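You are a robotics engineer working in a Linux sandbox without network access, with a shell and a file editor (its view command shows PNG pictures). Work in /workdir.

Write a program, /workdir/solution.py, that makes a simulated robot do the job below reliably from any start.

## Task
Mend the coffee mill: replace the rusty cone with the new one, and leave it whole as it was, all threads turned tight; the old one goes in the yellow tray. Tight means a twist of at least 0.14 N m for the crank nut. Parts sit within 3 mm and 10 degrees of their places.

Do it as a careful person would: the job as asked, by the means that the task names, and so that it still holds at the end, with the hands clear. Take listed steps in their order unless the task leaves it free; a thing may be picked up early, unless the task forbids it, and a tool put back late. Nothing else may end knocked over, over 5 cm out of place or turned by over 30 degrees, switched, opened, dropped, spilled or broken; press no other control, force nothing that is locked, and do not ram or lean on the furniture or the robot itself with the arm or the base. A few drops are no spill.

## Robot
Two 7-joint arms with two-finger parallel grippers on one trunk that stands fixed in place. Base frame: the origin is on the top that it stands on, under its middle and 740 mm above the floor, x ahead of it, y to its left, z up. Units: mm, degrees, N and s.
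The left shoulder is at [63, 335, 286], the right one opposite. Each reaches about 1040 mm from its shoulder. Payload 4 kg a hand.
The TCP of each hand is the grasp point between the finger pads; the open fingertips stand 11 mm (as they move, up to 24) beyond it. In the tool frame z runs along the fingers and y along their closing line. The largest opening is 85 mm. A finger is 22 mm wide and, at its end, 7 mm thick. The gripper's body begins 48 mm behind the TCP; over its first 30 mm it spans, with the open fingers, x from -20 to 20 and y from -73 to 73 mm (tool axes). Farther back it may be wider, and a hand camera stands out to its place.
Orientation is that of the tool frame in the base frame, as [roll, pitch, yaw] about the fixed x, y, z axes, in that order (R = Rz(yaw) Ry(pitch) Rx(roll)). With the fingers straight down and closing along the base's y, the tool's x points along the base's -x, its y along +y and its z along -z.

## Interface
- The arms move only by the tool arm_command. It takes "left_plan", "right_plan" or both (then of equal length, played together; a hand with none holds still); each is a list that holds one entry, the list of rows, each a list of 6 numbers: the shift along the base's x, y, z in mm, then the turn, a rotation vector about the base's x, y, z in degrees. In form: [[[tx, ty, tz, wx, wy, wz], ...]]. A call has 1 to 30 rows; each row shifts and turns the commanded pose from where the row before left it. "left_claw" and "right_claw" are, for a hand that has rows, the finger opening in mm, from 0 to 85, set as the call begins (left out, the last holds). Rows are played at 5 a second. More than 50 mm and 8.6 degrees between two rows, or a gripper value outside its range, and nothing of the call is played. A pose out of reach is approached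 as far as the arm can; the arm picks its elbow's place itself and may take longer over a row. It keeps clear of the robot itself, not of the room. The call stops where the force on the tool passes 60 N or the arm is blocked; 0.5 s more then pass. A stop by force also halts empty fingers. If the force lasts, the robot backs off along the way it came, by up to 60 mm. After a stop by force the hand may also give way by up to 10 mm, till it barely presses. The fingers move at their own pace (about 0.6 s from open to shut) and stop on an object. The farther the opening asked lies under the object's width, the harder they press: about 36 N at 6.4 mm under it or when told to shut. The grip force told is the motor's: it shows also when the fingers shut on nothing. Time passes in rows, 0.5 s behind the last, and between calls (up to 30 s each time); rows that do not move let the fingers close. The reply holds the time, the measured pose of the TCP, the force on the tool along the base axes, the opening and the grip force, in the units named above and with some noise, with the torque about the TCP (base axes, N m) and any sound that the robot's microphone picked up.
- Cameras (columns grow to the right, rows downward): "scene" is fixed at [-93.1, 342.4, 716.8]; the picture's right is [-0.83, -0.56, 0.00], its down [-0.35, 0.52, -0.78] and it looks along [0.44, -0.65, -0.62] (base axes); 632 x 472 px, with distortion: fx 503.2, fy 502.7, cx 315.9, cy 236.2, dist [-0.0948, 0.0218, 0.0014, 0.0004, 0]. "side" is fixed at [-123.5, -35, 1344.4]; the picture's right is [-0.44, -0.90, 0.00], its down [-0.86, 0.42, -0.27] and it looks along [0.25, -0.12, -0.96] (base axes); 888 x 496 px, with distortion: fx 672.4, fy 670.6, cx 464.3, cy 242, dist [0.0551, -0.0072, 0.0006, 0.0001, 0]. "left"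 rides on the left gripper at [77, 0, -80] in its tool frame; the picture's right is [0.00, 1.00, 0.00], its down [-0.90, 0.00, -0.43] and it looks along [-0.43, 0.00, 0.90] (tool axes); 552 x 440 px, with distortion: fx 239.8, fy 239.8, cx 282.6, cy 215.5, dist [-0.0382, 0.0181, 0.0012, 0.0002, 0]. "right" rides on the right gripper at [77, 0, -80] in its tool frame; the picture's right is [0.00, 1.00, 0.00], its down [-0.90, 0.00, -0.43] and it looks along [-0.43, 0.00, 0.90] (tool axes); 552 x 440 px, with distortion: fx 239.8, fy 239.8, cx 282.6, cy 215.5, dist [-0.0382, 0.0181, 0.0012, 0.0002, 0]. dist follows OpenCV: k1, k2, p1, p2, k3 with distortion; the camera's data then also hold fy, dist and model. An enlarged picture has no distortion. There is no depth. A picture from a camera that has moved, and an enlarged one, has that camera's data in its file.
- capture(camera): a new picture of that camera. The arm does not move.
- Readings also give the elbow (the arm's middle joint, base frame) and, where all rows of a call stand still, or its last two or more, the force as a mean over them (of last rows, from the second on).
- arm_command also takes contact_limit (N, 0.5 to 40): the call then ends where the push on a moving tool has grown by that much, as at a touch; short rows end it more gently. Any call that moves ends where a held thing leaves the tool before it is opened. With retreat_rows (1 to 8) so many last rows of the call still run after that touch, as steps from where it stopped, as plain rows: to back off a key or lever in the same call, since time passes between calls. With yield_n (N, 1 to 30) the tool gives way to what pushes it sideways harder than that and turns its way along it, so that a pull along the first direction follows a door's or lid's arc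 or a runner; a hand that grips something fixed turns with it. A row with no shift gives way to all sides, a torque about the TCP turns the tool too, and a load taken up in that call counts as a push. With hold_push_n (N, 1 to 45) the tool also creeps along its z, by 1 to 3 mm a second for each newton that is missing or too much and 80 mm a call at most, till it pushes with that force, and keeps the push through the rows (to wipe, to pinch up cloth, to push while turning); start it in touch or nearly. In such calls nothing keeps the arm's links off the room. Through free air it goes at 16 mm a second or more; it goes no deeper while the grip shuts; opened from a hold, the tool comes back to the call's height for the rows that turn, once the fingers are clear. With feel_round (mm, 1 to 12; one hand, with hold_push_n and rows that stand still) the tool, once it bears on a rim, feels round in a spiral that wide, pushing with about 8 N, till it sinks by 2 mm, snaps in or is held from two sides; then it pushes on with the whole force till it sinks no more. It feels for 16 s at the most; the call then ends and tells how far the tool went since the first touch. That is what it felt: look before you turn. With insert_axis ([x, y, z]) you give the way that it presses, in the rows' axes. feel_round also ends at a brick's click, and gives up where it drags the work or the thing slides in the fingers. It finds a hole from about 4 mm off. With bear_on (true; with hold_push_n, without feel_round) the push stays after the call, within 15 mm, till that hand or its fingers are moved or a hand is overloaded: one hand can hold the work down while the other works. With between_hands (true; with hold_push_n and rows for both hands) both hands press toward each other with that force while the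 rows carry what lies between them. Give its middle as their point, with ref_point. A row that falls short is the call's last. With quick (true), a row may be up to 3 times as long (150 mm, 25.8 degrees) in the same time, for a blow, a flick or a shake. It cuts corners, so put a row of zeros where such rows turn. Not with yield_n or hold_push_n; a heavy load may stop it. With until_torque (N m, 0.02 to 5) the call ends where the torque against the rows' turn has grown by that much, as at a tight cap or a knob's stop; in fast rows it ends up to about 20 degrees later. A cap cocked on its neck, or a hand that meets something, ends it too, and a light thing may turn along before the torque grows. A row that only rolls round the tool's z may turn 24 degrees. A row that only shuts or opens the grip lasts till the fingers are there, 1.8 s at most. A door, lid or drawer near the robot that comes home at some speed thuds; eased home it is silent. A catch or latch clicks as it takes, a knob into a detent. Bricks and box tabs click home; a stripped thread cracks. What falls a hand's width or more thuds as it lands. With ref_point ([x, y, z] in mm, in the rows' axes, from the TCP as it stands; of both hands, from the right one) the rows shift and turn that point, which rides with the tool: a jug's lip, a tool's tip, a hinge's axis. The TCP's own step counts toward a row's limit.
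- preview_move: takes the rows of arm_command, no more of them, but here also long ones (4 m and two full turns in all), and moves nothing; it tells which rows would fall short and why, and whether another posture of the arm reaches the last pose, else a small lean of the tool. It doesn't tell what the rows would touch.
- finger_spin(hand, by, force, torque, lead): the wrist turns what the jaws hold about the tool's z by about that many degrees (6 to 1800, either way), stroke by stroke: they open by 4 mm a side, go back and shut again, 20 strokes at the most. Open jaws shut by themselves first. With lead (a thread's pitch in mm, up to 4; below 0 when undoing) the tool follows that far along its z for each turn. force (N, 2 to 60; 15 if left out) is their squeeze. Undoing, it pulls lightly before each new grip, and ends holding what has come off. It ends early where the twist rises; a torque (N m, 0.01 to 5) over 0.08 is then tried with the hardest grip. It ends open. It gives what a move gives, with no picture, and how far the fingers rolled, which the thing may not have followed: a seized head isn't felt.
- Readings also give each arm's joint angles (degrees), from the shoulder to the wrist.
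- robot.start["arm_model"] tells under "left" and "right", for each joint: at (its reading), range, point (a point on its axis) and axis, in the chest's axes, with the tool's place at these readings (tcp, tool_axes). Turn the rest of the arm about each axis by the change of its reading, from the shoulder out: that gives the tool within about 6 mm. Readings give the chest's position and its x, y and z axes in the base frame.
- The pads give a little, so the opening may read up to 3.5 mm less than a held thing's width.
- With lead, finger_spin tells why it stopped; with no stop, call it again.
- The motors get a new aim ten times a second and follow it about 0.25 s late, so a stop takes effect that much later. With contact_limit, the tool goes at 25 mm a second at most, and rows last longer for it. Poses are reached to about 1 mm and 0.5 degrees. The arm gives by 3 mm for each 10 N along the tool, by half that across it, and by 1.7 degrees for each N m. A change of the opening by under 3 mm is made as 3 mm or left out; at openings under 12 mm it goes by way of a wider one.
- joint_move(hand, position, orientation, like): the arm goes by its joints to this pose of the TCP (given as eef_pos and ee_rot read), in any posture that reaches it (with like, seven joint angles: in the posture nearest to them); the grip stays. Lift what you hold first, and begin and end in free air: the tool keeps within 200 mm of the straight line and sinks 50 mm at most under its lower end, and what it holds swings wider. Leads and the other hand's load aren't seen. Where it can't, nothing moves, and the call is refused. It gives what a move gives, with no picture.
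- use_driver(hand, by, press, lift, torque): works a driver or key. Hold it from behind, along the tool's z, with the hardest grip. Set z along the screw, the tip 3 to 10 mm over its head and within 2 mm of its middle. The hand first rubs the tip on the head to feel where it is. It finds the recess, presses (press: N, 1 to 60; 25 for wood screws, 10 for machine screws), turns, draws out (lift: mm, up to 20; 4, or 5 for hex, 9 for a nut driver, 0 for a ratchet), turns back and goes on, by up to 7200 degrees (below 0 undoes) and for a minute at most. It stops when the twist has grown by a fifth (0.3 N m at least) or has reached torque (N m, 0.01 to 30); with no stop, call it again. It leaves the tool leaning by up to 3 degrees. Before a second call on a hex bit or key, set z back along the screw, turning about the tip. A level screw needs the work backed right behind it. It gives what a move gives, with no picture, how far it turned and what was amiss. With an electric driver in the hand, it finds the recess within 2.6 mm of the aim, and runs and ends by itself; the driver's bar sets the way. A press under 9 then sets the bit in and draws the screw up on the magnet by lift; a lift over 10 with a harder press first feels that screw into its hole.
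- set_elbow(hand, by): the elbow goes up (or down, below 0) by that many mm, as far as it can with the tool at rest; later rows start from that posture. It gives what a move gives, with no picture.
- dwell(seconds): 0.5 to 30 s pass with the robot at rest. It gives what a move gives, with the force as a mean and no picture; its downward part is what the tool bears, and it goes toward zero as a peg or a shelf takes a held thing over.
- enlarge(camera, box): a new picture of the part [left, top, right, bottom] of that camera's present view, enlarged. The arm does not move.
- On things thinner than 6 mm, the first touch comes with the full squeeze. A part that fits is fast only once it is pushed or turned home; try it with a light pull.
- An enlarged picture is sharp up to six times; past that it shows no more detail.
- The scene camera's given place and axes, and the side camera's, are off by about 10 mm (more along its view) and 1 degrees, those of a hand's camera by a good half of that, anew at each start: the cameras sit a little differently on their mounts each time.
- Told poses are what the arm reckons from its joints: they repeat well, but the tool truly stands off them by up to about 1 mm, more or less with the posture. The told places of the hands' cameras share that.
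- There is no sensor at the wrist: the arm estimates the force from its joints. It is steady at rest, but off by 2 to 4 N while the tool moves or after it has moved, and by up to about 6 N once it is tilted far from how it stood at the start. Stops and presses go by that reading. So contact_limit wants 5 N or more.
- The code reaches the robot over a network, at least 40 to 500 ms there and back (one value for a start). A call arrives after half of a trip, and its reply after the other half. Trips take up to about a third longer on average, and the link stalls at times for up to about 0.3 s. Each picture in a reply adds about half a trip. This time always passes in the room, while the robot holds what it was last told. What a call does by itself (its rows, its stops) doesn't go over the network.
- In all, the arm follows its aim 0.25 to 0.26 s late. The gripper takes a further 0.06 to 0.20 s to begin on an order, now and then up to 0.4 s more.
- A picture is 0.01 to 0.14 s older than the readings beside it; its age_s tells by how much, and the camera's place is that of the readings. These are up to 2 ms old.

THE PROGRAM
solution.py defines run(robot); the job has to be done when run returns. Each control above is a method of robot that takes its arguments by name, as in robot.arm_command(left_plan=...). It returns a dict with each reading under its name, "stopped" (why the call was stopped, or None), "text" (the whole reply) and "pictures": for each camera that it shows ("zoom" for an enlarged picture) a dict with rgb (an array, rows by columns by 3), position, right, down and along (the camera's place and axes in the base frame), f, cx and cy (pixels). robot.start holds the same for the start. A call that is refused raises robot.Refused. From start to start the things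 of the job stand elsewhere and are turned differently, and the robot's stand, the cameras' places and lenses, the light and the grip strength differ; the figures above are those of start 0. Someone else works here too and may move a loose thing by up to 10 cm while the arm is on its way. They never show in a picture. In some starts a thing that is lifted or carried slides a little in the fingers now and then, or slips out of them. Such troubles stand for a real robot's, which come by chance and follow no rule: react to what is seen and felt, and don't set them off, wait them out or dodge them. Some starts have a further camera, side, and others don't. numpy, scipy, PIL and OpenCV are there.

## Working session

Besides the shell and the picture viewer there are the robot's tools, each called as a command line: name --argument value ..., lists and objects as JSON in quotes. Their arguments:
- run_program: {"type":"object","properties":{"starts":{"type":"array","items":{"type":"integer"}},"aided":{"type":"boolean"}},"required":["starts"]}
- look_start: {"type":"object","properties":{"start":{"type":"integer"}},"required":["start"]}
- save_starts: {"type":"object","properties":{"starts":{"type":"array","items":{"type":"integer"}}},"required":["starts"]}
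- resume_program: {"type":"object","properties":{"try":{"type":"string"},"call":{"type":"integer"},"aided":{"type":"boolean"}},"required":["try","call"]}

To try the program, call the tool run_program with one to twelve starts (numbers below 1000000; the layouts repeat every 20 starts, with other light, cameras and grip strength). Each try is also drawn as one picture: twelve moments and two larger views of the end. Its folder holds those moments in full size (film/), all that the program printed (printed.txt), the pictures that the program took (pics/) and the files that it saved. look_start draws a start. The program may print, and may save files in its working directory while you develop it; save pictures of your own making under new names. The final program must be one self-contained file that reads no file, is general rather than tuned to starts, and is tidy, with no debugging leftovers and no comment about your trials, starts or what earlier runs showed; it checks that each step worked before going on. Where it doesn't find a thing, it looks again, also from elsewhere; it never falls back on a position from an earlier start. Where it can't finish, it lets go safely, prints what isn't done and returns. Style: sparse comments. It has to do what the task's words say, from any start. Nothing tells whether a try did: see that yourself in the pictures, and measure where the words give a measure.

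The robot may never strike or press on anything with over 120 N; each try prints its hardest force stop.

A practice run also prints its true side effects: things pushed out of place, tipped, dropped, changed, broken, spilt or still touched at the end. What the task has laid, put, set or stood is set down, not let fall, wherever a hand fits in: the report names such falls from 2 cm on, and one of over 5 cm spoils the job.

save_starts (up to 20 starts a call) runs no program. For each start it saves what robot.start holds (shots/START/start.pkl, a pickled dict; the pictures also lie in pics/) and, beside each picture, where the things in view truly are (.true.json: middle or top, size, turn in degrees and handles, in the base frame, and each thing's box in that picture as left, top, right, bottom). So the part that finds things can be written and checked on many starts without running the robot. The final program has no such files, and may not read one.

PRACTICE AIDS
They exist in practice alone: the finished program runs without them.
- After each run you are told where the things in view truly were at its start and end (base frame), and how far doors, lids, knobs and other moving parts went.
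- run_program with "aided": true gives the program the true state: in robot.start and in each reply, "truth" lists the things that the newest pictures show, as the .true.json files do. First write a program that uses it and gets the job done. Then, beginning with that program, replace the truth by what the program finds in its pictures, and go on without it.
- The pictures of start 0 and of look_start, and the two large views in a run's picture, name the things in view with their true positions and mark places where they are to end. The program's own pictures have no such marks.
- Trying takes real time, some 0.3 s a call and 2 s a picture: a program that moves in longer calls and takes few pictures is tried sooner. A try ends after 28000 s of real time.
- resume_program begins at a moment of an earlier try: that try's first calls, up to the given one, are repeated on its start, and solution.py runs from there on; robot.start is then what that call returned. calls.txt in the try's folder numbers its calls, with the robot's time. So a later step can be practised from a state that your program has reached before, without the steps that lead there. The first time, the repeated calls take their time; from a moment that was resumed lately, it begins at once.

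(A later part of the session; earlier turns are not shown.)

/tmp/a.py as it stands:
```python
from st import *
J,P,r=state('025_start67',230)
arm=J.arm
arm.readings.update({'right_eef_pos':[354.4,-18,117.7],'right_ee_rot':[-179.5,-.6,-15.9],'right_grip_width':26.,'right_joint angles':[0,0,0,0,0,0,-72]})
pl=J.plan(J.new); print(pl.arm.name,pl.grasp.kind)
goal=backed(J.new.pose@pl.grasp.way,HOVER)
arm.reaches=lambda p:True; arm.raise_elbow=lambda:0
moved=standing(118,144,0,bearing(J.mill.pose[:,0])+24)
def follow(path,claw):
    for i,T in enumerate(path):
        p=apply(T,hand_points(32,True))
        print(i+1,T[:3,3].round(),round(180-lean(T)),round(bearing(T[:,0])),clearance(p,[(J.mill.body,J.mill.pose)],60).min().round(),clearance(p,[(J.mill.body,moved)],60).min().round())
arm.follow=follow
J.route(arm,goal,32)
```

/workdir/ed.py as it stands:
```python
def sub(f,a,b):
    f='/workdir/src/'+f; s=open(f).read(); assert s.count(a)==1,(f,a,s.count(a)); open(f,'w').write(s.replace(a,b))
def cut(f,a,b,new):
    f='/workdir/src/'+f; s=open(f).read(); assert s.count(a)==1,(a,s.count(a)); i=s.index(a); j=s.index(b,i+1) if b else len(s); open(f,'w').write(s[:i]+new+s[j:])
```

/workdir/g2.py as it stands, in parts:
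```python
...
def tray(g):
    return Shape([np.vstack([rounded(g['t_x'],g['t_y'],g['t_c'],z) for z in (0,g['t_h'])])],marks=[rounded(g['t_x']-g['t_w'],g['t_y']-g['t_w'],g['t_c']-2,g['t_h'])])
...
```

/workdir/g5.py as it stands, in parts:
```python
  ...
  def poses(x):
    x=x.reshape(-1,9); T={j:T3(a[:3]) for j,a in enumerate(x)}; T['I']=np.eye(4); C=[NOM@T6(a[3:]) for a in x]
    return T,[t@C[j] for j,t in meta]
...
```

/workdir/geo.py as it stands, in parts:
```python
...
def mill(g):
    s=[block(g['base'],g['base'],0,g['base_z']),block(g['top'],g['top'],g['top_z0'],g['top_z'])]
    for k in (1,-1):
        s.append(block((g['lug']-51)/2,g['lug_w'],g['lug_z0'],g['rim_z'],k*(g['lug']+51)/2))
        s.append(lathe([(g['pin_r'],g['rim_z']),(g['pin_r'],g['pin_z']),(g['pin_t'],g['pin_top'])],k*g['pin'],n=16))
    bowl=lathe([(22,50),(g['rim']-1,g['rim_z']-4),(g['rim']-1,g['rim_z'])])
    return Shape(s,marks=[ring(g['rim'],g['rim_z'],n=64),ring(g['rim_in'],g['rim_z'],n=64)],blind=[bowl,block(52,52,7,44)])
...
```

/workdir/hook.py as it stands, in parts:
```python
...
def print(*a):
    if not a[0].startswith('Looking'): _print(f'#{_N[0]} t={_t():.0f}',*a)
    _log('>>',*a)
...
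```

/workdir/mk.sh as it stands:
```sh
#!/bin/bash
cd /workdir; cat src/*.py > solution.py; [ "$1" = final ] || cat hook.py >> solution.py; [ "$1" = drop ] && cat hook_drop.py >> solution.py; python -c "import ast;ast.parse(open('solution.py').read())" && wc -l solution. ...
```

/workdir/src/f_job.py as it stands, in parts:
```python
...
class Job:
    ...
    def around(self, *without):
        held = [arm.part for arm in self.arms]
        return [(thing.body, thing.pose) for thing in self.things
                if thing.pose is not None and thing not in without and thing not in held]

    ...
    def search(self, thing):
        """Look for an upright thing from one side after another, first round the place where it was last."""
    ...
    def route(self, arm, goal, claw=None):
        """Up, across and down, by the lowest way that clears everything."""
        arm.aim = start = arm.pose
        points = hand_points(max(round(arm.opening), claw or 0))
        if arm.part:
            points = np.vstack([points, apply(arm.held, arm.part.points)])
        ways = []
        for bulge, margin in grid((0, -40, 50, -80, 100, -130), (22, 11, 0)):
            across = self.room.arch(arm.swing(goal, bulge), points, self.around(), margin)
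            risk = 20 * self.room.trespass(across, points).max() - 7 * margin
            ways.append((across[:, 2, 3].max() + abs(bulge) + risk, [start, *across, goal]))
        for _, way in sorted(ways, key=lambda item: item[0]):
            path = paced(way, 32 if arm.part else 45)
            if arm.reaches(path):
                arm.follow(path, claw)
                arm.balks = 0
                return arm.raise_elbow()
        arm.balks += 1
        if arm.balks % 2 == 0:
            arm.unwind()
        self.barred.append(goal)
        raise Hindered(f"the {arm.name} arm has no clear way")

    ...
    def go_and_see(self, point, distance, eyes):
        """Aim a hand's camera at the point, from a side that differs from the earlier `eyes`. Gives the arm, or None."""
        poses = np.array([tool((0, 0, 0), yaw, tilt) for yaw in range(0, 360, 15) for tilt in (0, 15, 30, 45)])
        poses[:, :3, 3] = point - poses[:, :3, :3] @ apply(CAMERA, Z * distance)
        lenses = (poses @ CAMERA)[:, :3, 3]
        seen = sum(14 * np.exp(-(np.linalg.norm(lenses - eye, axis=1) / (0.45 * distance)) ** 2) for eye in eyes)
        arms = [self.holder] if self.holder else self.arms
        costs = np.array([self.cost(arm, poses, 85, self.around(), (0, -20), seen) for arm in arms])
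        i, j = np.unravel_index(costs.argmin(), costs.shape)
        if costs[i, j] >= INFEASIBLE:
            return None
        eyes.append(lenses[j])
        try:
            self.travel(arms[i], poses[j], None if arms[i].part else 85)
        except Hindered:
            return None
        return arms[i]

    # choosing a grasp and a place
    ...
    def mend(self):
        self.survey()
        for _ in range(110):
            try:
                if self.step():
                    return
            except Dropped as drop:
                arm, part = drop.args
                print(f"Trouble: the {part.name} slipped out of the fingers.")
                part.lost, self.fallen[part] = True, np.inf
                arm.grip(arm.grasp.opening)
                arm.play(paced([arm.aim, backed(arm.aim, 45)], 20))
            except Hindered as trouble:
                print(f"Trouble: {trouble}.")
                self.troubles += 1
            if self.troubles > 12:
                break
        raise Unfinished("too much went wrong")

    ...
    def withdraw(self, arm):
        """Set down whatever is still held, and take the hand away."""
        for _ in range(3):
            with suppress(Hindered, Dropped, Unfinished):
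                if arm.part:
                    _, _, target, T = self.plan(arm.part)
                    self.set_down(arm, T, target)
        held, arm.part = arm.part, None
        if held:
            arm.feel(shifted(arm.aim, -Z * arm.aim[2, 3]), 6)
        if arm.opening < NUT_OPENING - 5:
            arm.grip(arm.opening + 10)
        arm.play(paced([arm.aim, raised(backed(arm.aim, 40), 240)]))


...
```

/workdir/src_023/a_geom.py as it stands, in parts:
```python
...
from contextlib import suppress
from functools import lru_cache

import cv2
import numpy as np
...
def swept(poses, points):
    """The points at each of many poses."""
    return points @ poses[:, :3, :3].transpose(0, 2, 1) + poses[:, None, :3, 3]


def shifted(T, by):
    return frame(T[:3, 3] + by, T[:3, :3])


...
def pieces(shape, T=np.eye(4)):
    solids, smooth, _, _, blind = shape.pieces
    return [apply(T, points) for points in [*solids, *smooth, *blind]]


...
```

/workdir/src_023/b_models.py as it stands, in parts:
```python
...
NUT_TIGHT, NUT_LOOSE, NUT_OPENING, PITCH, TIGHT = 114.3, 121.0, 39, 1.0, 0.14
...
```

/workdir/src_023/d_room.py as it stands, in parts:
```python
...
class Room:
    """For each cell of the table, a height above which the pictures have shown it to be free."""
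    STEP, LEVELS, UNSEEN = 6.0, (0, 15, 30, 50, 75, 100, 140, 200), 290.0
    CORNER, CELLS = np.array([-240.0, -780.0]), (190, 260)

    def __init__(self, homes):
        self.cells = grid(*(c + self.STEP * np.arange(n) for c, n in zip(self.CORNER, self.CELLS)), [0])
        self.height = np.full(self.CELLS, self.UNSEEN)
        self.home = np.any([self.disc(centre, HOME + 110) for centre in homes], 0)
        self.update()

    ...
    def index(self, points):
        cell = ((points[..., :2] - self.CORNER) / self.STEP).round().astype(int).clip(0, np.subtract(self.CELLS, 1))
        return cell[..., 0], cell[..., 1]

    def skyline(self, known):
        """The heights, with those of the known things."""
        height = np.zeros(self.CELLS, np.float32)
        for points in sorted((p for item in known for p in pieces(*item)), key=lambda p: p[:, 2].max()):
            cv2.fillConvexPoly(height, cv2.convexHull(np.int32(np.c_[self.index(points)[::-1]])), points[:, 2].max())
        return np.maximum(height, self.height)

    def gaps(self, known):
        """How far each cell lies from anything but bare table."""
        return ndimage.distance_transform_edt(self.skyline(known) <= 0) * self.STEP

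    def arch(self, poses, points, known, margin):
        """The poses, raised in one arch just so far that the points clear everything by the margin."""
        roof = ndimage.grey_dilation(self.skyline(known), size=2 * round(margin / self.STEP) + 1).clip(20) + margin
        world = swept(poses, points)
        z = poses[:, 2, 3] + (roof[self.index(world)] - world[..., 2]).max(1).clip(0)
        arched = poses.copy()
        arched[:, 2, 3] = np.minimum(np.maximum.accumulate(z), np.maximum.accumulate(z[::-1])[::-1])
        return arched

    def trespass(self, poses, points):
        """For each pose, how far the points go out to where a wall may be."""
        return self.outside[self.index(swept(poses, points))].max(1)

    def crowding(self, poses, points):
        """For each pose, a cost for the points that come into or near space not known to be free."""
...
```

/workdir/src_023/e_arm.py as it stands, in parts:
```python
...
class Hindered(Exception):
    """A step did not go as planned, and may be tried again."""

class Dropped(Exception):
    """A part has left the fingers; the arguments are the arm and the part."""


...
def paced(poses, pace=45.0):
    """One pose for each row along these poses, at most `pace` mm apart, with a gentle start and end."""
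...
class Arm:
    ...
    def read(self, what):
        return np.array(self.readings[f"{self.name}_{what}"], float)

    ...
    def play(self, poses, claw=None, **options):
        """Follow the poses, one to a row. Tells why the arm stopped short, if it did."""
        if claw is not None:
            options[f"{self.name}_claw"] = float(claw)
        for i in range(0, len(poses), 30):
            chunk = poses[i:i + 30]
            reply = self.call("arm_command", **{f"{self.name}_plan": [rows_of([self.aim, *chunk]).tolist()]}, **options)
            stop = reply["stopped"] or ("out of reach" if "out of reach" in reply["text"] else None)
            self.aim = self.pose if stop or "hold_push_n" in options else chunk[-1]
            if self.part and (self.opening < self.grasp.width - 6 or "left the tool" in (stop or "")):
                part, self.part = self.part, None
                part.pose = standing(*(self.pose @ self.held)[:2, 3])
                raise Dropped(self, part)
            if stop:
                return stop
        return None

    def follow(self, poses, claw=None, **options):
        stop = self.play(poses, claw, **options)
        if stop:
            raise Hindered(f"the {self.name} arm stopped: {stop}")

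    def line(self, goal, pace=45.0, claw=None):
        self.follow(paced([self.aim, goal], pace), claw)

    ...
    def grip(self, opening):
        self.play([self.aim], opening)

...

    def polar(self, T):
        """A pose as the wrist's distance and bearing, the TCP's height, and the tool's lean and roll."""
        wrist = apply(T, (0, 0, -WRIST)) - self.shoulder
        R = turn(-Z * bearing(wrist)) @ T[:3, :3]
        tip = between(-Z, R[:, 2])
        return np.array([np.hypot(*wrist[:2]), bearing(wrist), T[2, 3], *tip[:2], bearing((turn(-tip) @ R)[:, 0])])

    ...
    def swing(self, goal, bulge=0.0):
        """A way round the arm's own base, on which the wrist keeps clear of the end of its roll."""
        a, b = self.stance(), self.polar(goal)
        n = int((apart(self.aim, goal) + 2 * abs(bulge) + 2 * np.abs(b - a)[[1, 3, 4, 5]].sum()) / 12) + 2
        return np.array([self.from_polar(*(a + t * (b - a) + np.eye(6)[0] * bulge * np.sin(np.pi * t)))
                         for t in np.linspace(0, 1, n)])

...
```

```bash
cd /workdir; grep -l "mill was not where\|tray was not where\|mill has been" runs/*/printed.txt; grep -h "was not where" runs/0{19,20,21,24}_*/printed.txt | sed 's/.*Trouble: //' | sort | uniq -c; cat > /tmp/e.py <<'E'
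from ed import *
cut('d_room.py','''    def skyline(self, known):''','''    def trespass(''','''    def skyline(self, known):
        """The heights of the known things."""
        height = np.zeros(self.CELLS, np.float32)
        for points in sorted((p for item in known for p in pieces(*item)), key=lambda p: p[:, 2].max()):
            cv2.fillConvexPoly(height, cv2.convexHull(np.int32(np.c_[self.index(points)[::-1]])), points[:, 2].max())
        return height

    def gaps(self, known):
        """How far each cell lies from anything but bare table."""
        return ndimage.distance_transform_edt(np.maximum(self.skyline(known), self.height) <= 0) * self.STEP

    def roof(self, known, berth):
        """The heights to stay above: well clear of the known things, and `berth` cells aside of all else."""
        return self.MARGIN + np.maximum(ndimage.grey_dilation(self.skyline(known), size=9),
                                        ndimage.grey_dilation(self.height, size=2 * berth + 1))

    def arch(self, poses, points, roof):
        """The poses, raised in one arch just so far that the points stay above the roof."""
        world = swept(poses, points)
        z = poses[:, 2, 3] + (roof[self.index(world)] - world[..., 2]).max(1).clip(0)
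        arched = poses.copy()
        arched[:, 2, 3] = np.minimum(np.maximum.accumulate(z), np.maximum.accumulate(z[::-1])[::-1])
        return arched

''')
sub('d_room.py','''    STEP, LEVELS, UNSEEN = 6.0, (0, 15, 30, 50, 75, 100, 140, 200), 290.0''','''    STEP, LEVELS, UNSEEN, MARGIN = 6.0, (0, 15, 30, 50, 75, 100, 140, 200), 290.0, 22.0''')
cut('f_job.py','''        ways = []
        for bulge, margin''','''        for _, way in sorted(ways''','''        ways, roofs = [], {berth: self.room.roof(self.around(), berth) for berth in (4, 2, 0)}
        for bulge in (0, -40, 50, -80, 100, -130):
            level = arm.swing(goal, bulge)
            for berth, floor in product(roofs, [42] if arm.part else [42, 160]):
                across = self.room.arch(level, points, roofs[berth].clip(floor))
                risk = 20 * self.room.trespass(across, points).max() - 40 * berth - 1.3 * floor
                ways.append((across[:, 2, 3].max() + abs(bulge) + risk, [start, *across, goal]))
''')
sub('f_job.py','''by the lowest way that clears everything."""''','''by a way that clears everything; a part is carried low."""''')
sub('a_geom.py','''from functools import lru_cache
''','''from functools import lru_cache
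from itertools import product
''')
sub('e_arm.py','''class Dropped(Exception):''','''class Bumped(Hindered):
    """The arm has met something in what was thought to be free air."""


class Dropped(Exception):''')
sub('e_arm.py','''        if stop:
            raise Hindered(f"the {self.name} arm stopped: {stop}")
''','''        if stop and "force" in stop:
            self.play(paced([self.aim, shifted(self.aim, 60 * Z)], 5), contact_limit=15)
            raise Bumped(f"the {self.name} hand has run into something")
        if stop:
            raise Hindered(f"the {self.name} arm stopped: {stop}")
''')
sub('f_job.py','''        except Hindered:
            return None
        return arms[i]
''','''        except Bumped:
            raise
        except Hindered:
            return None
        return arms[i]
''')
sub('f_job.py','''            except Hindered as trouble:
                print(f"Trouble: {trouble}.")
                self.troubles += 1
''','''            except Bumped as trouble:
                print(f"Trouble: {trouble}.")
                self.troubles += 4
                self.barred += [arm.aim for arm in self.arms]
                self.mill.lost = self.tray.lost = True
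            except Hindered as trouble:
                print(f"Trouble: {trouble}.")
                self.troubles += 1
''')
E
python /tmp/e.py; python /tmp/a.py | tail -22
```

```text
runs/023_start13/printed.txt
      2 the bridge bar was not where it had been.
      2 the crank was not where it had been.
      2 the new cone was not where it had been.
17 [264.  83. 211.] 11 41 60.0 60.0
18 [249.  95. 211.] 13 49 60.0 60.0
19 [234. 107. 211.] 15 57 60.0 60.0
20 [218. 118. 211.] 16 64 60.0 60.0
21 [202. 128. 211.] 18 72 58.0 60.0
22 [186. 138. 211.] 19 80 58.0 60.0
23 [170. 147. 211.] 21 87 58.0 60.0
24 [154. 155. 211.] 22 95 60.0 60.0
25 [138. 163. 211.] 24 102 60.0 60.0
26 [123. 170. 211.] 25 109 60.0 60.0
27 [108. 175. 211.] 26 116 60.0 60.0
28 [ 94. 181. 211.] 28 123 60.0 60.0
29 [ 81. 185. 211.] 29 129 60.0 60.0
30 [ 69. 189. 210.] 30 135 60.0 60.0
31 [ 68. 189. 188.] 30 135 60.0 51.0
32 [ 68. 189. 165.] 30 135 60.0 45.0
33 [ 68. 189. 146.] 30 135 43.0 39.0
34 [ 68. 189. 130.] 30 135 32.0 23.0
35 [ 68. 189. 118.] 30 135 31.0 11.0
36 [ 68. 189. 109.] 30 135 29.0 7.0
37 [ 68. 189. 103.] 30 135 24.0 6.0
38 [ 68. 189. 102.] 30 135 25.0 6.0
```

```bash
cd /workdir; python - <<'E'
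import re,glob,numpy as np
out=[]
for f in sorted(glob.glob('runs/02[0135]_*/trace.txt')):
    for l in open(f):
        if 'arm_command' in l and 'contact_limit' not in l and 'hold_push' not in l:
            F=eval(re.search(r'F (\[.*?\])',l).group(1)); n=np.linalg.norm(F)
            if n>11: out.append((round(n),f[5:-10],l.split()[0],re.search(r'\{.*?\}',l).group(0).replace("'",'').replace('right_','').replace('left_',''),F,re.search(r' w ([\d.]+)',l).group(1)))
from collections import Counter
print(len(out)); print(Counter((o[0]//3*3,o[3]) for o in out if 'plan: 5}' in o[3]))
for o in sorted([o for o in out if 'plan: 5}' not in o[3] and '025' not in o[1]],reverse=True)[:28]: print(o)
E
```

```text
42
Counter({(12, '{plan: 5}'): 12, (9, '{plan: 5}'): 2, (15, '{plan: 5}'): 1})
(27, '023_start10', '#244', '{plan: 1, claw: 0.0}', [-5.6, 1.6, 26.1], '2.0')
(22, '023_start10', '#260', '{plan: 1, claw: 0.0}', [-5.9, 2.8, 20.5], '0.0')
(18, '023_start13', '#426', '{plan: 14}', [2.5, -7.9, -16.0], '19.5')
(16, '023_start10', '#259', '{plan: 1}', [-5.4, 0.1, 14.7], '33.5')
(15, '023_start10', '#243', '{plan: 1}', [-2.7, 0.4, 15.1], '34.0')
(11, '023_start10', '#242', '{plan: 1}', [-1.5, -0.4, 11.1], '33.5')
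(11, '020_start1', '#62', '{plan: 10}', [-10.4, -4.6, 1.5], '24.8')
```

```bash
cd /workdir; grep -oh "stopped in row.*" runs/0*/trace.txt | sed 's/[0-9][0-9.]*/N/g; s/left hand/X hand/; s/right hand/X hand/' | cut -c1-150 | sort | uniq -c | sort -rn | head; grep -h "arm_command" runs/0*/trace.txt | grep -o "\['.*" | sed 's/[0-9][0-9.]*/N/g; s/left/X/g; s/right/X/g' | cut -c1-170 | sort | uniq -c | sort -rn | head -12
```

```text
    546 stopped in row N (X hand): the force on the tool changed by as much as was asked; the commanded pose now lies on the row's line, as far along as the t
     34 stopped in row N (X hand): the force on the tool passed its limit at N N (the readings are from after the stop); the commanded pose is now the measure
     18 stopped in row N (X hand): the held thing left the tool; the commanded pose is now the measured one []
      6 stopped in row N (X hand): the torque grew by the amount asked; the commanded pose is now the measured one []
      1 stopped in row N (X hand): the arm was blocked (arm near the robot's body); the commanded pose is now the measured one.
      1 stopped in row N (X hand): the arm was blocked (arm near the robot's body); the commanded pose is now the measured one []
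      1 stopped in row N (X hand): it sank and bears again, or is held from two sides; the commanded pose is now the measured one []
     68 ['heard: thud']
      2 ['X hand out of reach, approached as far as the arm can: row N (row N: the arm would meet the other arm; short by N mm and N degrees)']
      2 ['X hand out of reach, approached as far as the arm can: row N (row N: joint N, N at its end (N is at the shoulder); short by N mm and N degrees)']
      2 ['X hand out of reach, approached as far as the arm can: row N (row N: joint N at its end (N is at the shoulder); short by N mm and N degrees)']
```

```bash
cd /workdir; cat > /tmp/e.py <<'E'
from ed import *
cut('e_arm.py','''class Bumped(Hindered):''','''class Dropped(''','''class Bumped(Hindered):
    """The hand has met something on its way to `goal`, in what was thought to be free air."""

    def __init__(self, arm, goal):
        super().__init__(f"the {arm.name} hand has run into something")
        self.goal = goal


''')
cut('e_arm.py','''    def follow(self''','''    def line(self''','''    def follow(self, poses, claw=None):
        stop = self.play(poses, claw)
        if "force" in (stop or "") or np.linalg.norm(self.read("wrist_force")) > 16:
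            self.loosen()
            self.play(paced([self.aim, shifted(self.aim, 60 * Z)], 8), contact_limit=15)
            raise Bumped(self, poses[-1])
        if stop:
            raise Hindered(f"the {self.name} arm stopped: {stop}")

''')
sub('e_arm.py','''    def polar(self, T):''','''    def loosen(self):
        """Let go of anything that is gripped but not carried."""
        if not self.part and self.read("gripper_force") > 5:
            self.grip(min(self.opening + 12, 85))

    def polar(self, T):''')
sub('f_job.py','''        arm.aim = start = arm.pose
''','''        arm.loosen()
        arm.aim = start = arm.pose
''')
sub('f_job.py','''                self.barred += [arm.aim for arm in self.arms]
''','''                self.barred += [trouble.goal] * 3
''')
sub('f_job.py','''        if arm.opening < NUT_OPENING - 5:
            arm.grip(arm.opening + 10)
''','''        arm.loosen()
''')
E
python /tmp/e.py; grep -h "arm_command" runs/021_start40/trace.txt | head -1 | cut -c1-50; grep -n "\.follow(" src/*.py; cat > /tmp/g.py <<'E'
def run(robot):
    for claw in (85,30,39,0,12,26,85):
        r=robot.arm_command(right_plan=[[[0,0,0,0,0,0]]],right_claw=claw); print(claw,r['right_grip_width'],r['right_gripper_force'])
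        r=robot.arm_command(right_plan=[[[0,0,5,0,0,0]]]); print('   ',r['right_grip_width'],r['right_gripper_force'])
E
grep -h "gripper_force" runs/00*/printed.txt 2>/dev/null | head -5
```

```text
#1 t=0    arm_command left {'left_plan': 11} [254.
src/e_arm.py:106:        self.follow(paced([self.aim, goal], pace), claw)
src/e_arm.py:115:                self.follow([goal])
src/f_job.py:245:                arm.follow(path, claw)
src/f_job.py:558:        arm.follow([frame(arm.aim[:3, 3] + Z * rise * t, turn(Z * angle * t) @ arm.aim[:3, :3])
src/f_job.py:625:            arm.follow(paced(arm.swing(arm.from_polar(HOME, azimuth, 450, *attitude))))
src/f_job.py:627:            arm.follow(paced(arm.swing(tool((330, 170 * arm.side, 450), 0, 8))))
left_gripper_force: 0.2
right_gripper_force: 0.0
```

```bash
cd /workdir; cp /tmp/g.py solution.py
```

```text
(no output)
```

run_program --starts '[0]' --aided true

```text
start 0: the program ran to its end; ended at 16 s after 14 calls; force stops 0; side effects: none; picture: runs/026_start0/film.png
truly, at the start (base frame, mm): coffee mill middle [214.0, -219.0, 63.0], turned -64.0 degrees; new cone middle [251.0, 8.0, 17.0], turned 30.0 degrees; bridge bar middle [214.0, -219.0, 93.0], turned -63.0 degrees; mill crank middle [178.0, -237.0, 121.0], turned -153.0 degrees; crank nut middle [214.0, -219.0, 125.0], turned -64.0 degrees; rusty cone middle [214.0, -219.0, 67.0], turned -64.0 degrees; scrap top [242.0, -406.0, 4.0], turned -107.0 degrees; splash guard middle [572.0, 12.0, 12.0], turned -90.0 degrees; fondue lid middle [447.0, 42.0, 15.0], turned -90.0 degrees; leaflet middle [491.0, -301.0, 133.0], turned -107.0 degrees; green fondue fork middle [534.0, 199.0, 15.0], turned 0.0 degrees; fondue pot middle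 [652.0, 147.0, 28.0], turned -90.0 degrees; blue fondue fork middle [498.0, 199.0, 15.0], turned 0.0 degrees; white fondue fork middle [462.0, 199.0, 15.0], turned 0.0 degrees; yellow fondue fork middle [426.0, 199.0, 15.0], turned 0.0 degrees; fork rest middle [482.0, 192.0, 6.0], turned -90.0 degrees
truly, at the end (base frame, mm): coffee mill middle [214.0, -219.0, 63.0], turned -64.0 degrees; new cone middle [251.0, 8.0, 17.0], turned 30.0 degrees; bridge bar middle [214.0, -219.0, 93.0], turned -63.0 degrees; mill crank middle [178.0, -237.0, 121.0], turned -153.0 degrees; crank nut middle [214.0, -219.0, 125.0], turned -64.0 degrees; rusty cone middle [214.0, -219.0, 67.0], turned -64.0 degrees; scrap top [242.0, -406.0, 4.0], turned -107.0 degrees; splash guard middle [572.0, 12.0, 12.0], turned -90.0 degrees; fondue lid middle [447.0, 42.0, 15.0], turned -90.0 degrees; leaflet middle [491.0, -301.0, 133.0], turned -107.0 degrees; green fondue fork middle [534.0, 199.0, 15.0], turned 0.0 degrees; fondue pot middle [652.0, 147.0, 28.0], turned -90.0 degrees; blue fondue fork middle [498.0, 199.0, 15.0], turned 0.0 degrees; white fondue fork middle [462.0, 199.0, 15.0], turned 0.0 degrees; yellow fondue fork middle [426.0, 199.0, 15.0], turned 0.0 degrees; fork rest middle [482.0, 192.0, 6.0], turned -90.0 degrees
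85 85.1 0.1
    85.1 0.0
30 29.7 0.1
    29.7 0.0
39 38.9 0.1
    38.9 0.1
0 0.0 29.2
    0.0 28.6
12 11.9 0.1
    11.9 0.0
26 26.1 0.1
    26.1 0.1
85 85.1 0.1
    85.1 0.1
```

```bash
cd /workdir; ./mk.sh
```

```text
2118 solution.py
```

run_program --starts '[67,72,73,74,75,76,77,78,79,82,87,89]' --aided true

```text
start 67: the program ran to its end; ended at 857 s after 416 calls; force stops 0; side effects: none; picture: runs/027_start67/film.png
truly, at the start (base frame, mm): coffee mill middle [182.0, 110.0, 63.0], turned -10.0 degrees; new cone middle [42.0, 216.0, 17.0], turned 123.0 degrees; bridge bar middle [182.0, 110.0, 93.0], turned -10.0 degrees; mill crank middle [175.0, 70.0, 121.0], turned -100.0 degrees; crank nut middle [182.0, 110.0, 125.0], turned -10.0 degrees; rusty cone middle [182.0, 110.0, 67.0], turned -10.0 degrees; scrap top [355.0, -19.0, 4.0], turned -46.0 degrees; leaflet middle [438.0, 238.0, 133.0], turned -60.0 degrees; yellow tray middle [355.0, -19.0, 11.0], turned -46.0 degrees; splash guard middle [290.0, 519.0, 12.0], turned -45.0 degrees; fondue lid middle [180.0, 452.0, 15.0], turned -45.0 degrees
truly, at the end (base frame, mm): coffee mill middle [182.0, 110.0, 63.0], turned -10.0 degrees; new cone middle [182.0, 110.0, 67.0], turned 32.0 degrees; bridge bar middle [181.0, 110.0, 93.0], turned -10.0 degrees; mill crank middle [174.0, 71.0, 121.0], turned -102.0 degrees; crank nut middle [182.0, 110.0, 125.0], turned 86.0 degrees; rusty cone middle [354.0, -18.0, 21.0], turned -84.0 degrees; scrap top [355.0, -19.0, 4.0], turned -46.0 degrees; yellow tray middle [355.0, -19.0, 11.0], turned -46.0 degrees; leaflet middle [438.0, 238.0, 133.0], turned -60.0 degrees
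#410 t=848 The nut stands at 113.9 mm and has borne 0.28 N m.
#414 t=852 The mill is mended.
real 970 MB 352 cpu 52

start 72: the program ran to its end; ended at 702 s after 411 calls; force stops 0; side effects: none; picture: runs/027_start72/film.png
truly, at the start (base frame, mm): coffee mill middle [180.0, 47.0, 63.0], turned -118.0 degrees; new cone middle [307.0, 212.0, 17.0], turned 58.0 degrees; bridge bar middle [180.0, 47.0, 93.0], turned -118.0 degrees; mill crank middle [145.0, 66.0, 121.0], turned 152.0 degrees; crank nut middle [180.0, 47.0, 125.0], turned -118.0 degrees; rusty cone middle [180.0, 47.0, 67.0], turned -118.0 degrees; scrap top [193.0, -123.0, 4.0], turned -61.0 degrees; leaflet middle [443.0, -107.0, 133.0], turned -107.0 degrees; green fondue fork middle [484.0, 399.0, 15.0], turned 0.0 degrees; blue fondue fork middle [448.0, 399.0, 15.0], turned 0.0 degrees; white fondue fork middle [412.0, 399.0, 15.0], turned 0.0 degrees; fondue pot middle [602.0, 347.0, 28.0], turned -90.0 degrees; fork rest middle [432.0, 392.0, 6.0], turned -90.0 degrees; yellow fondue fork middle [376.0, 399.0, 15.0], turned 0.0 degrees; fondue lid middle [397.0, 242.0, 15.0], turned -90.0 degrees; splash guard middle [522.0, 212.0, 12.0], turned -90.0 degrees
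truly, at the end (base frame, mm): coffee mill middle [180.0, 47.0, 63.0], turned -118.0 degrees; new cone middle [181.0, 47.0, 67.0], turned 43.0 degrees; bridge bar middle [180.0, 47.0, 93.0], turned -118.0 degrees; mill crank middle [145.0, 66.0, 121.0], turned 150.0 degrees; crank nut middle [180.0, 47.0, 125.0], turned 24.0 degrees; rusty cone middle [193.0, -122.0, 21.0], turned -101.0 degrees; scrap top [193.0, -123.0, 4.0], turned -61.0 degrees; yellow tray middle [193.0, -123.0, 11.0], turned -61.0 degrees; leaflet middle [443.0, -107.0, 133.0], turned -107.0 degrees
#405 t=696 The nut stands at 115.0 mm and has borne 0.35 N m.
#409 t=699 The mill is mended.
real 841 MB 352 cpu 47

start 73: the program ran to its end; ended at 817 s after 479 calls; force stops 0; side effects: none; picture: runs/027_start73/film.png
truly, at the start (base frame, mm): coffee mill middle [204.0, 135.0, 63.0], turned -33.0 degrees; new cone middle [217.0, -4.0, 17.0], turned -96.0 degrees; bridge bar middle [204.0, 135.0, 93.0], turned -33.0 degrees; mill crank middle [183.0, 101.0, 121.0], turned -123.0 degrees; crank nut middle [204.0, 135.0, 125.0], turned -33.0 degrees; rusty cone middle [204.0, 135.0, 67.0], turned -33.0 degrees; scrap top [222.0, -157.0, 4.0], turned -95.0 degrees; leaflet middle [472.0, -55.0, 133.0], turned -106.0 degrees; fondue lid middle [447.0, 292.0, 15.0], turned -90.0 degrees; yellow tray middle [222.0, -157.0, 11.0], turned -95.0 degrees; yellow fondue fork middle [426.0, 449.0, 15.0], turned 0.0 degrees
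truly, at the end (base frame, mm): coffee mill middle [204.0, 135.0, 63.0], turned -33.0 degrees; new cone middle [205.0, 135.0, 67.0], turned -31.0 degrees; bridge bar middle [205.0, 135.0, 93.0], turned -33.0 degrees; mill crank middle [181.0, 103.0, 121.0], turned -126.0 degrees; crank nut middle [204.0, 135.0, 125.0], turned -175.0 degrees; rusty cone middle [222.0, -157.0, 21.0], turned 15.0 degrees; scrap top [222.0, -157.0, 4.0], turned -95.0 degrees; yellow tray middle [222.0, -157.0, 11.0], turned -95.0 degrees; leaflet middle [472.0, -55.0, 133.0], turned -106.0 degrees
#326 t=446 Trouble: the crank was not where it had been.
#469 t=792 The nut stands at 113.7 mm and has borne 0.28 N m.
#477 t=814 The mill is mended.
real 984 MB 379 cpu 85

start 74: the program ran to its end; ended at 852 s after 459 calls; force stops 0; side effects: none; picture: runs/027_start74/film.png
truly, at the start (base frame, mm): coffee mill middle [189.0, 81.0, 63.0], turned -131.0 degrees; new cone middle [405.0, 122.0, 17.0], turned 176.0 degrees; bridge bar middle [189.0, 81.0, 93.0], turned -131.0 degrees; mill crank middle [158.0, 107.0, 121.0], turned 139.0 degrees; crank nut middle [189.0, 81.0, 125.0], turned -131.0 degrees; rusty cone middle [189.0, 81.0, 67.0], turned -131.0 degrees; scrap top [209.0, -147.0, 4.0], turned 95.0 degrees; leaflet middle [478.0, -171.0, 133.0], turned -104.0 degrees; yellow fondue fork middle [426.0, 349.0, 15.0], turned 0.0 degrees; fondue lid middle [447.0, 192.0, 15.0], turned -90.0 degrees; white fondue fork middle [462.0, 349.0, 15.0], turned 0.0 degrees
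truly, at the end (base frame, mm): coffee mill middle [189.0, 81.0, 63.0], turned -131.0 degrees; new cone middle [188.0, 81.0, 67.0], turned -9.0 degrees; bridge bar middle [189.0, 81.0, 93.0], turned -131.0 degrees; mill crank middle [159.0, 107.0, 121.0], turned 138.0 degrees; crank nut middle [189.0, 81.0, 125.0], turned 114.0 degrees; rusty cone middle [210.0, -146.0, 21.0], turned -127.0 degrees; scrap top [209.0, -147.0, 4.0], turned 95.0 degrees; yellow tray middle [209.0, -147.0, 11.0], turned 95.0 degrees; leaflet middle [478.0, -171.0, 133.0], turned -104.0 degrees
#278 t=411 Trouble: the new cone calls for another grasp.
#282 t=424 Trouble: the new cone calls for another grasp.
#312 t=480 Trouble: the bridge bar was not where it had been.
#449 t=828 The nut stands at 114.7 mm and has borne 0.35 N m.
#457 t=848 The mill is mended.
real 962 MB 352 cpu 72

start 75: the program ran to its end; ended at 680 s after 374 calls; force stops 0; side effects: none; picture: runs/027_start75/film.png
truly, at the start (base frame, mm): coffee mill middle [213.0, -10.0, 63.0], turned -45.0 degrees; new cone middle [322.0, 158.0, 17.0], turned 131.0 degrees; bridge bar middle [213.0, -10.0, 93.0], turned -45.0 degrees; mill crank middle [185.0, -38.0, 121.0], turned -135.0 degrees; crank nut middle [213.0, -10.0, 125.0], turned -45.0 degrees; rusty cone middle [213.0, -10.0, 67.0], turned -45.0 degrees; scrap top [242.0, -205.0, 4.0], turned -119.0 degrees; leaflet middle [530.0, -159.0, 133.0], turned -108.0 degrees; yellow tray middle [242.0, -205.0, 11.0], turned -119.0 degrees; fondue lid middle [497.0, 242.0, 15.0], turned -90.0 degrees
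truly, at the end (base frame, mm): coffee mill middle [213.0, -10.0, 63.0], turned -45.0 degrees; new cone middle [214.0, -10.0, 67.0], turned -123.0 degrees; bridge bar middle [213.0, -10.0, 93.0], turned -46.0 degrees; mill crank middle [185.0, -37.0, 121.0], turned -137.0 degrees; crank nut middle [213.0, -10.0, 125.0], turned -158.0 degrees; rusty cone middle [243.0, -205.0, 21.0], turned -67.0 degrees; scrap top [242.0, -205.0, 4.0], turned -119.0 degrees; yellow tray middle [242.0, -205.0, 11.0], turned -119.0 degrees; leaflet middle [530.0, -159.0, 133.0], turned -108.0 degrees
#368 t=672 The nut stands at 114.9 mm and has borne 0.35 N m.
#372 t=676 The mill is mended.
real 790 MB 352 cpu 38

start 76: the program ran to its end; ended at 724 s after 408 calls; force stops 0; side effects: none; picture: runs/027_start76/film.png
truly, at the start (base frame, mm): coffee mill middle [229.0, 3.0, 63.0], turned -56.0 degrees; new cone middle [176.0, 190.0, 17.0], turned 8.0 degrees; bridge bar middle [229.0, 3.0, 93.0], turned -56.0 degrees; mill crank middle [196.0, -19.0, 121.0], turned -146.0 degrees; crank nut middle [229.0, 3.0, 125.0], turned -56.0 degrees; rusty cone middle [229.0, 3.0, 67.0], turned -56.0 degrees; scrap top [380.0, -82.0, 4.0], turned -82.0 degrees; leaflet middle [507.0, 159.0, 133.0], turned -57.0 degrees; yellow tray middle [380.0, -82.0, 11.0], turned -82.0 degrees
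truly, at the end (base frame, mm): coffee mill middle [229.0, 3.0, 63.0], turned -56.0 degrees; new cone middle [229.0, 4.0, 67.0], turned -11.0 degrees; bridge bar middle [230.0, 3.0, 93.0], turned -56.0 degrees; mill crank middle [195.0, -17.0, 121.0], turned -150.0 degrees; crank nut middle [229.0, 3.0, 125.0], turned -104.0 degrees; rusty cone middle [381.0, -82.0, 21.0], turned -96.0 degrees; scrap top [380.0, -82.0, 4.0], turned -82.0 degrees; yellow tray middle [380.0, -82.0, 11.0], turned -82.0 degrees; leaflet middle [507.0, 159.0, 133.0], turned -57.0 degrees
#187 t=269 Trouble: the crank has shifted in the fingers.
#402 t=718 The nut stands at 115.2 mm and has borne 0.35 N m.
#406 t=721 The mill is mended.
real 894 MB 352 cpu 44

start 77: the program ran to its end; ended at 678 s after 376 calls; force stops 0; side effects: none; picture: runs/027_start77/film.png
truly, at the start (base frame, mm): coffee mill middle [260.0, 17.0, 63.0], turned 22.0 degrees; new cone middle [209.0, 183.0, 17.0], turned 51.0 degrees; bridge bar middle [260.0, 17.0, 93.0], turned 22.0 degrees; mill crank middle [275.0, -20.0, 121.0], turned -67.0 degrees; crank nut middle [260.0, 17.0, 125.0], turned 22.0 degrees; rusty cone middle [260.0, 17.0, 67.0], turned 22.0 degrees; scrap top [406.0, -62.0, 4.0], turned -45.0 degrees; leaflet middle [556.0, 121.0, 133.0], turned -63.0 degrees; yellow tray middle [406.0, -62.0, 11.0], turned -45.0 degrees; fondue lid middle [251.0, 381.0, 15.0], turned -45.0 degrees; splash guard middle [360.0, 448.0, 12.0], turned -45.0 degrees
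truly, at the end (base frame, mm): coffee mill middle [260.0, 17.0, 63.0], turned 22.0 degrees; new cone middle [260.0, 17.0, 67.0], turned 25.0 degrees; bridge bar middle [260.0, 17.0, 93.0], turned 23.0 degrees; mill crank middle [273.0, -21.0, 121.0], turned -71.0 degrees; crank nut middle [260.0, 17.0, 125.0], turned 0.0 degrees; rusty cone middle [405.0, -62.0, 21.0], turned -51.0 degrees; scrap top [406.0, -62.0, 4.0], turned -45.0 degrees; yellow tray middle [406.0, -62.0, 11.0], turned -45.0 degrees; leaflet middle [556.0, 121.0, 133.0], turned -63.0 degrees
#370 t=670 The nut stands at 114.8 mm and has borne 0.35 N m.
#374 t=674 The mill is mended.
real 847 MB 352 cpu 43

start 78: the program ran to its end; ended at 887 s after 506 calls; force stops 0; side effects: none; picture: runs/027_start78/film.png
truly, at the start (base frame, mm): coffee mill middle [217.0, 109.0, 63.0], turned -34.0 degrees; new cone middle [322.0, 11.0, 17.0], turned 99.0 degrees; bridge bar middle [217.0, 109.0, 93.0], turned -34.0 degrees; mill crank middle [194.0, 75.0, 121.0], turned -124.0 degrees; crank nut middle [217.0, 109.0, 125.0], turned -34.0 degrees; rusty cone middle [217.0, 109.0, 67.0], turned -34.0 degrees; scrap top [371.0, -118.0, 4.0], turned -47.0 degrees; leaflet middle [523.0, 175.0, 133.0], turned -64.0 degrees; yellow tray middle [371.0, -118.0, 11.0], turned -47.0 degrees; fondue lid middle [251.0, 381.0, 15.0], turned -45.0 degrees; splash guard middle [360.0, 448.0, 12.0], turned -45.0 degrees; white fondue fork middle [151.0, 503.0, 15.0], turned 45.0 degrees; yellow fondue fork middle [126.0, 478.0, 15.0], turned 45.0 degrees; blue fondue fork middle [176.0, 528.0, 15.0], turned 45.0 degrees
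truly, at the end (base frame, mm): coffee mill middle [217.0, 109.0, 63.0], turned -34.0 degrees; new cone middle [217.0, 109.0, 67.0], turned -156.0 degrees; bridge bar middle [217.0, 108.0, 93.0], turned 146.0 degrees; mill crank middle [193.0, 77.0, 121.0], turned -127.0 degrees; crank nut middle [217.0, 109.0, 125.0], turned -161.0 degrees; rusty cone middle [371.0, -118.0, 21.0], turned 45.0 degrees; scrap top [371.0, -118.0, 4.0], turned -47.0 degrees; yellow tray middle [371.0, -118.0, 11.0], turned -47.0 degrees; leaflet middle [523.0, 175.0, 133.0], turned -64.0 degrees
#271 t=392 Trouble: the bridge bar slipped out of the fingers.
#306 t=454 Trouble: the fingers met something on the way to the bridge bar.
#322 t=477 Trouble: the fingers did not close on the bridge bar.
#500 t=880 The nut stands at 114.1 mm and has borne 0.28 N m.
#504 t=884 The mill is mended.
real 1031 MB 412 cpu 98

start 79: the program ran to its end; ended at 643 s after 370 calls; force stops 0; side effects: none; picture: runs/027_start79/film.png
truly, at the start (base frame, mm): coffee mill middle [216.0, -29.0, 63.0], turned -101.0 degrees; new cone middle [324.0, 170.0, 17.0], turned -120.0 degrees; bridge bar middle [217.0, -29.0, 93.0], turned -101.0 degrees; mill crank middle [177.0, -22.0, 121.0], turned 169.0 degrees; crank nut middle [216.0, -29.0, 125.0], turned -101.0 degrees; rusty cone middle [217.0, -29.0, 67.0], turned -101.0 degrees; scrap top [264.0, -215.0, 4.0], turned -86.0 degrees; leaflet middle [523.0, -126.0, 133.0], turned -102.0 degrees; fondue lid middle [497.0, 242.0, 15.0], turned -90.0 degrees; splash guard middle [622.0, 212.0, 12.0], turned -90.0 degrees; yellow tray middle [264.0, -215.0, 11.0], turned -86.0 degrees; yellow fondue fork middle [476.0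, 399.0, 15.0], turned 0.0 degrees; white fondue fork middle [512.0, 399.0, 15.0], turned 0.0 degrees; blue fondue fork middle [548.0, 399.0, 15.0], turned 0.0 degrees; green fondue fork middle [584.0, 399.0, 15.0], turned 0.0 degrees; fork rest middle [532.0, 392.0, 6.0], turned -90.0 degrees
truly, at the end (base frame, mm): coffee mill middle [217.0, -29.0, 63.0], turned -101.0 degrees; new cone middle [216.0, -30.0, 67.0], turned -139.0 degrees; bridge bar middle [217.0, -30.0, 93.0], turned -101.0 degrees; mill crank middle [178.0, -22.0, 121.0], turned 168.0 degrees; crank nut middle [217.0, -29.0, 125.0], turned -132.0 degrees; rusty cone middle [265.0, -215.0, 21.0], turned -152.0 degrees; scrap top [265.0, -215.0, 4.0], turned -86.0 degrees; yellow tray middle [265.0, -215.0, 11.0], turned -86.0 degrees; leaflet middle [523.0, -126.0, 133.0], turned -102.0 degrees
#364 t=635 The nut stands at 115.0 mm and has borne 0.35 N m.
#368 t=640 The mill is mended.
real 785 MB 353 cpu 39

start 82: the program ran to its end; ended at 779 s after 418 calls; force stops 0; side effects: none; picture: runs/027_start82/film.png
truly, at the start (base frame, mm): coffee mill middle [133.0, -117.0, 63.0], turned -89.0 degrees; new cone middle [38.0, 156.0, 17.0], turned -170.0 degrees; bridge bar middle [133.0, -117.0, 93.0], turned -89.0 degrees; mill crank middle [93.0, -118.0, 121.0], turned -179.0 degrees; crank nut middle [133.0, -117.0, 125.0], turned -89.0 degrees; rusty cone middle [133.0, -117.0, 67.0], turned -89.0 degrees; scrap top [297.0, -26.0, 4.0], turned -56.0 degrees; leaflet middle [473.0, 154.0, 133.0], turned -63.0 degrees; yellow tray middle [297.0, -26.0, 11.0], turned -56.0 degrees
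truly, at the end (base frame, mm): coffee mill middle [133.0, -117.0, 63.0], turned -89.0 degrees; new cone middle [133.0, -118.0, 67.0], turned 161.0 degrees; bridge bar middle [133.0, -117.0, 93.0], turned -89.0 degrees; mill crank middle [93.0, -118.0, 121.0], turned -179.0 degrees; crank nut middle [133.0, -117.0, 125.0], turned 81.0 degrees; rusty cone middle [297.0, -27.0, 21.0], turned 40.0 degrees; scrap top [297.0, -26.0, 4.0], turned -56.0 degrees; yellow tray middle [297.0, -26.0, 11.0], turned -56.0 degrees; leaflet middle [473.0, 154.0, 133.0], turned -63.0 degrees
#412 t=772 The nut stands at 113.9 mm and has borne 0.35 N m.
#416 t=775 The mill is mended.
real 911 MB 352 cpu 53

start 87: the program ran to its end; ended at 753 s after 445 calls; force stops 0; side effects: none; picture: runs/027_start87/film.png
truly, at the start (base frame, mm): coffee mill middle [182.0, 110.0, 63.0], turned -10.0 degrees; new cone middle [42.0, 216.0, 17.0], turned 123.0 degrees; bridge bar middle [182.0, 110.0, 93.0], turned -10.0 degrees; mill crank middle [175.0, 70.0, 121.0], turned -100.0 degrees; crank nut middle [182.0, 110.0, 125.0], turned -10.0 degrees; rusty cone middle [182.0, 110.0, 67.0], turned -10.0 degrees; scrap top [355.0, -19.0, 4.0], turned -46.0 degrees; yellow tray middle [355.0, -19.0, 11.0], turned -46.0 degrees; leaflet middle [438.0, 238.0, 133.0], turned -60.0 degrees; splash guard middle [290.0, 519.0, 12.0], turned -45.0 degrees
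truly, at the end (base frame, mm): coffee mill middle [182.0, 110.0, 63.0], turned -10.0 degrees; new cone middle [182.0, 109.0, 67.0], turned 31.0 degrees; bridge bar middle [182.0, 110.0, 93.0], turned -10.0 degrees; mill crank middle [174.0, 71.0, 121.0], turned -102.0 degrees; crank nut middle [182.0, 110.0, 125.0], turned -137.0 degrees; rusty cone middle [355.0, -19.0, 21.0], turned -83.0 degrees; scrap top [355.0, -19.0, 4.0], turned -46.0 degrees; yellow tray middle [355.0, -19.0, 11.0], turned -46.0 degrees; leaflet middle [438.0, 238.0, 133.0], turned -60.0 degrees
#290 t=396 Trouble: the bridge bar slipped out of the fingers.
#439 t=747 The nut stands at 113.9 mm and has borne 0.28 N m.
#443 t=750 The mill is mended.
real 916 MB 352 cpu 68

start 89: the program ran to its end; ended at 680 s after 393 calls; force stops 0; side effects: none; picture: runs/027_start89/film.png
truly, at the start (base frame, mm): coffee mill middle [169.0, -51.0, 63.0], turned -113.0 degrees; new cone middle [489.0, 55.0, 17.0], turned -119.0 degrees; bridge bar middle [169.0, -51.0, 93.0], turned -113.0 degrees; mill crank middle [132.0, -35.0, 121.0], turned 157.0 degrees; crank nut middle [169.0, -51.0, 125.0], turned -113.0 degrees; rusty cone middle [169.0, -51.0, 67.0], turned -113.0 degrees; scrap top [210.0, -226.0, 4.0], turned -98.0 degrees; leaflet middle [508.0, -226.0, 133.0], turned -105.0 degrees; yellow tray middle [210.0, -226.0, 11.0], turned -98.0 degrees; fondue lid middle [497.0, 192.0, 15.0], turned -90.0 degrees; splash guard middle [622.0, 162.0, 12.0], turned -90.0 degrees
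truly, at the end (base frame, mm): coffee mill middle [169.0, -51.0, 63.0], turned -113.0 degrees; new cone middle [169.0, -51.0, 67.0], turned 173.0 degrees; bridge bar middle [169.0, -50.0, 93.0], turned -113.0 degrees; mill crank middle [132.0, -35.0, 121.0], turned 156.0 degrees; crank nut middle [169.0, -51.0, 125.0], turned -137.0 degrees; rusty cone middle [210.0, -227.0, 21.0], turned -104.0 degrees; scrap top [210.0, -226.0, 4.0], turned -98.0 degrees; yellow tray middle [210.0, -226.0, 11.0], turned -98.0 degrees; leaflet middle [508.0, -226.0, 133.0], turned -105.0 degrees
#387 t=672 The nut stands at 115.1 mm and has borne 0.35 N m.
#391 t=676 The mill is mended.
real 826 MB 352 cpu 43
```

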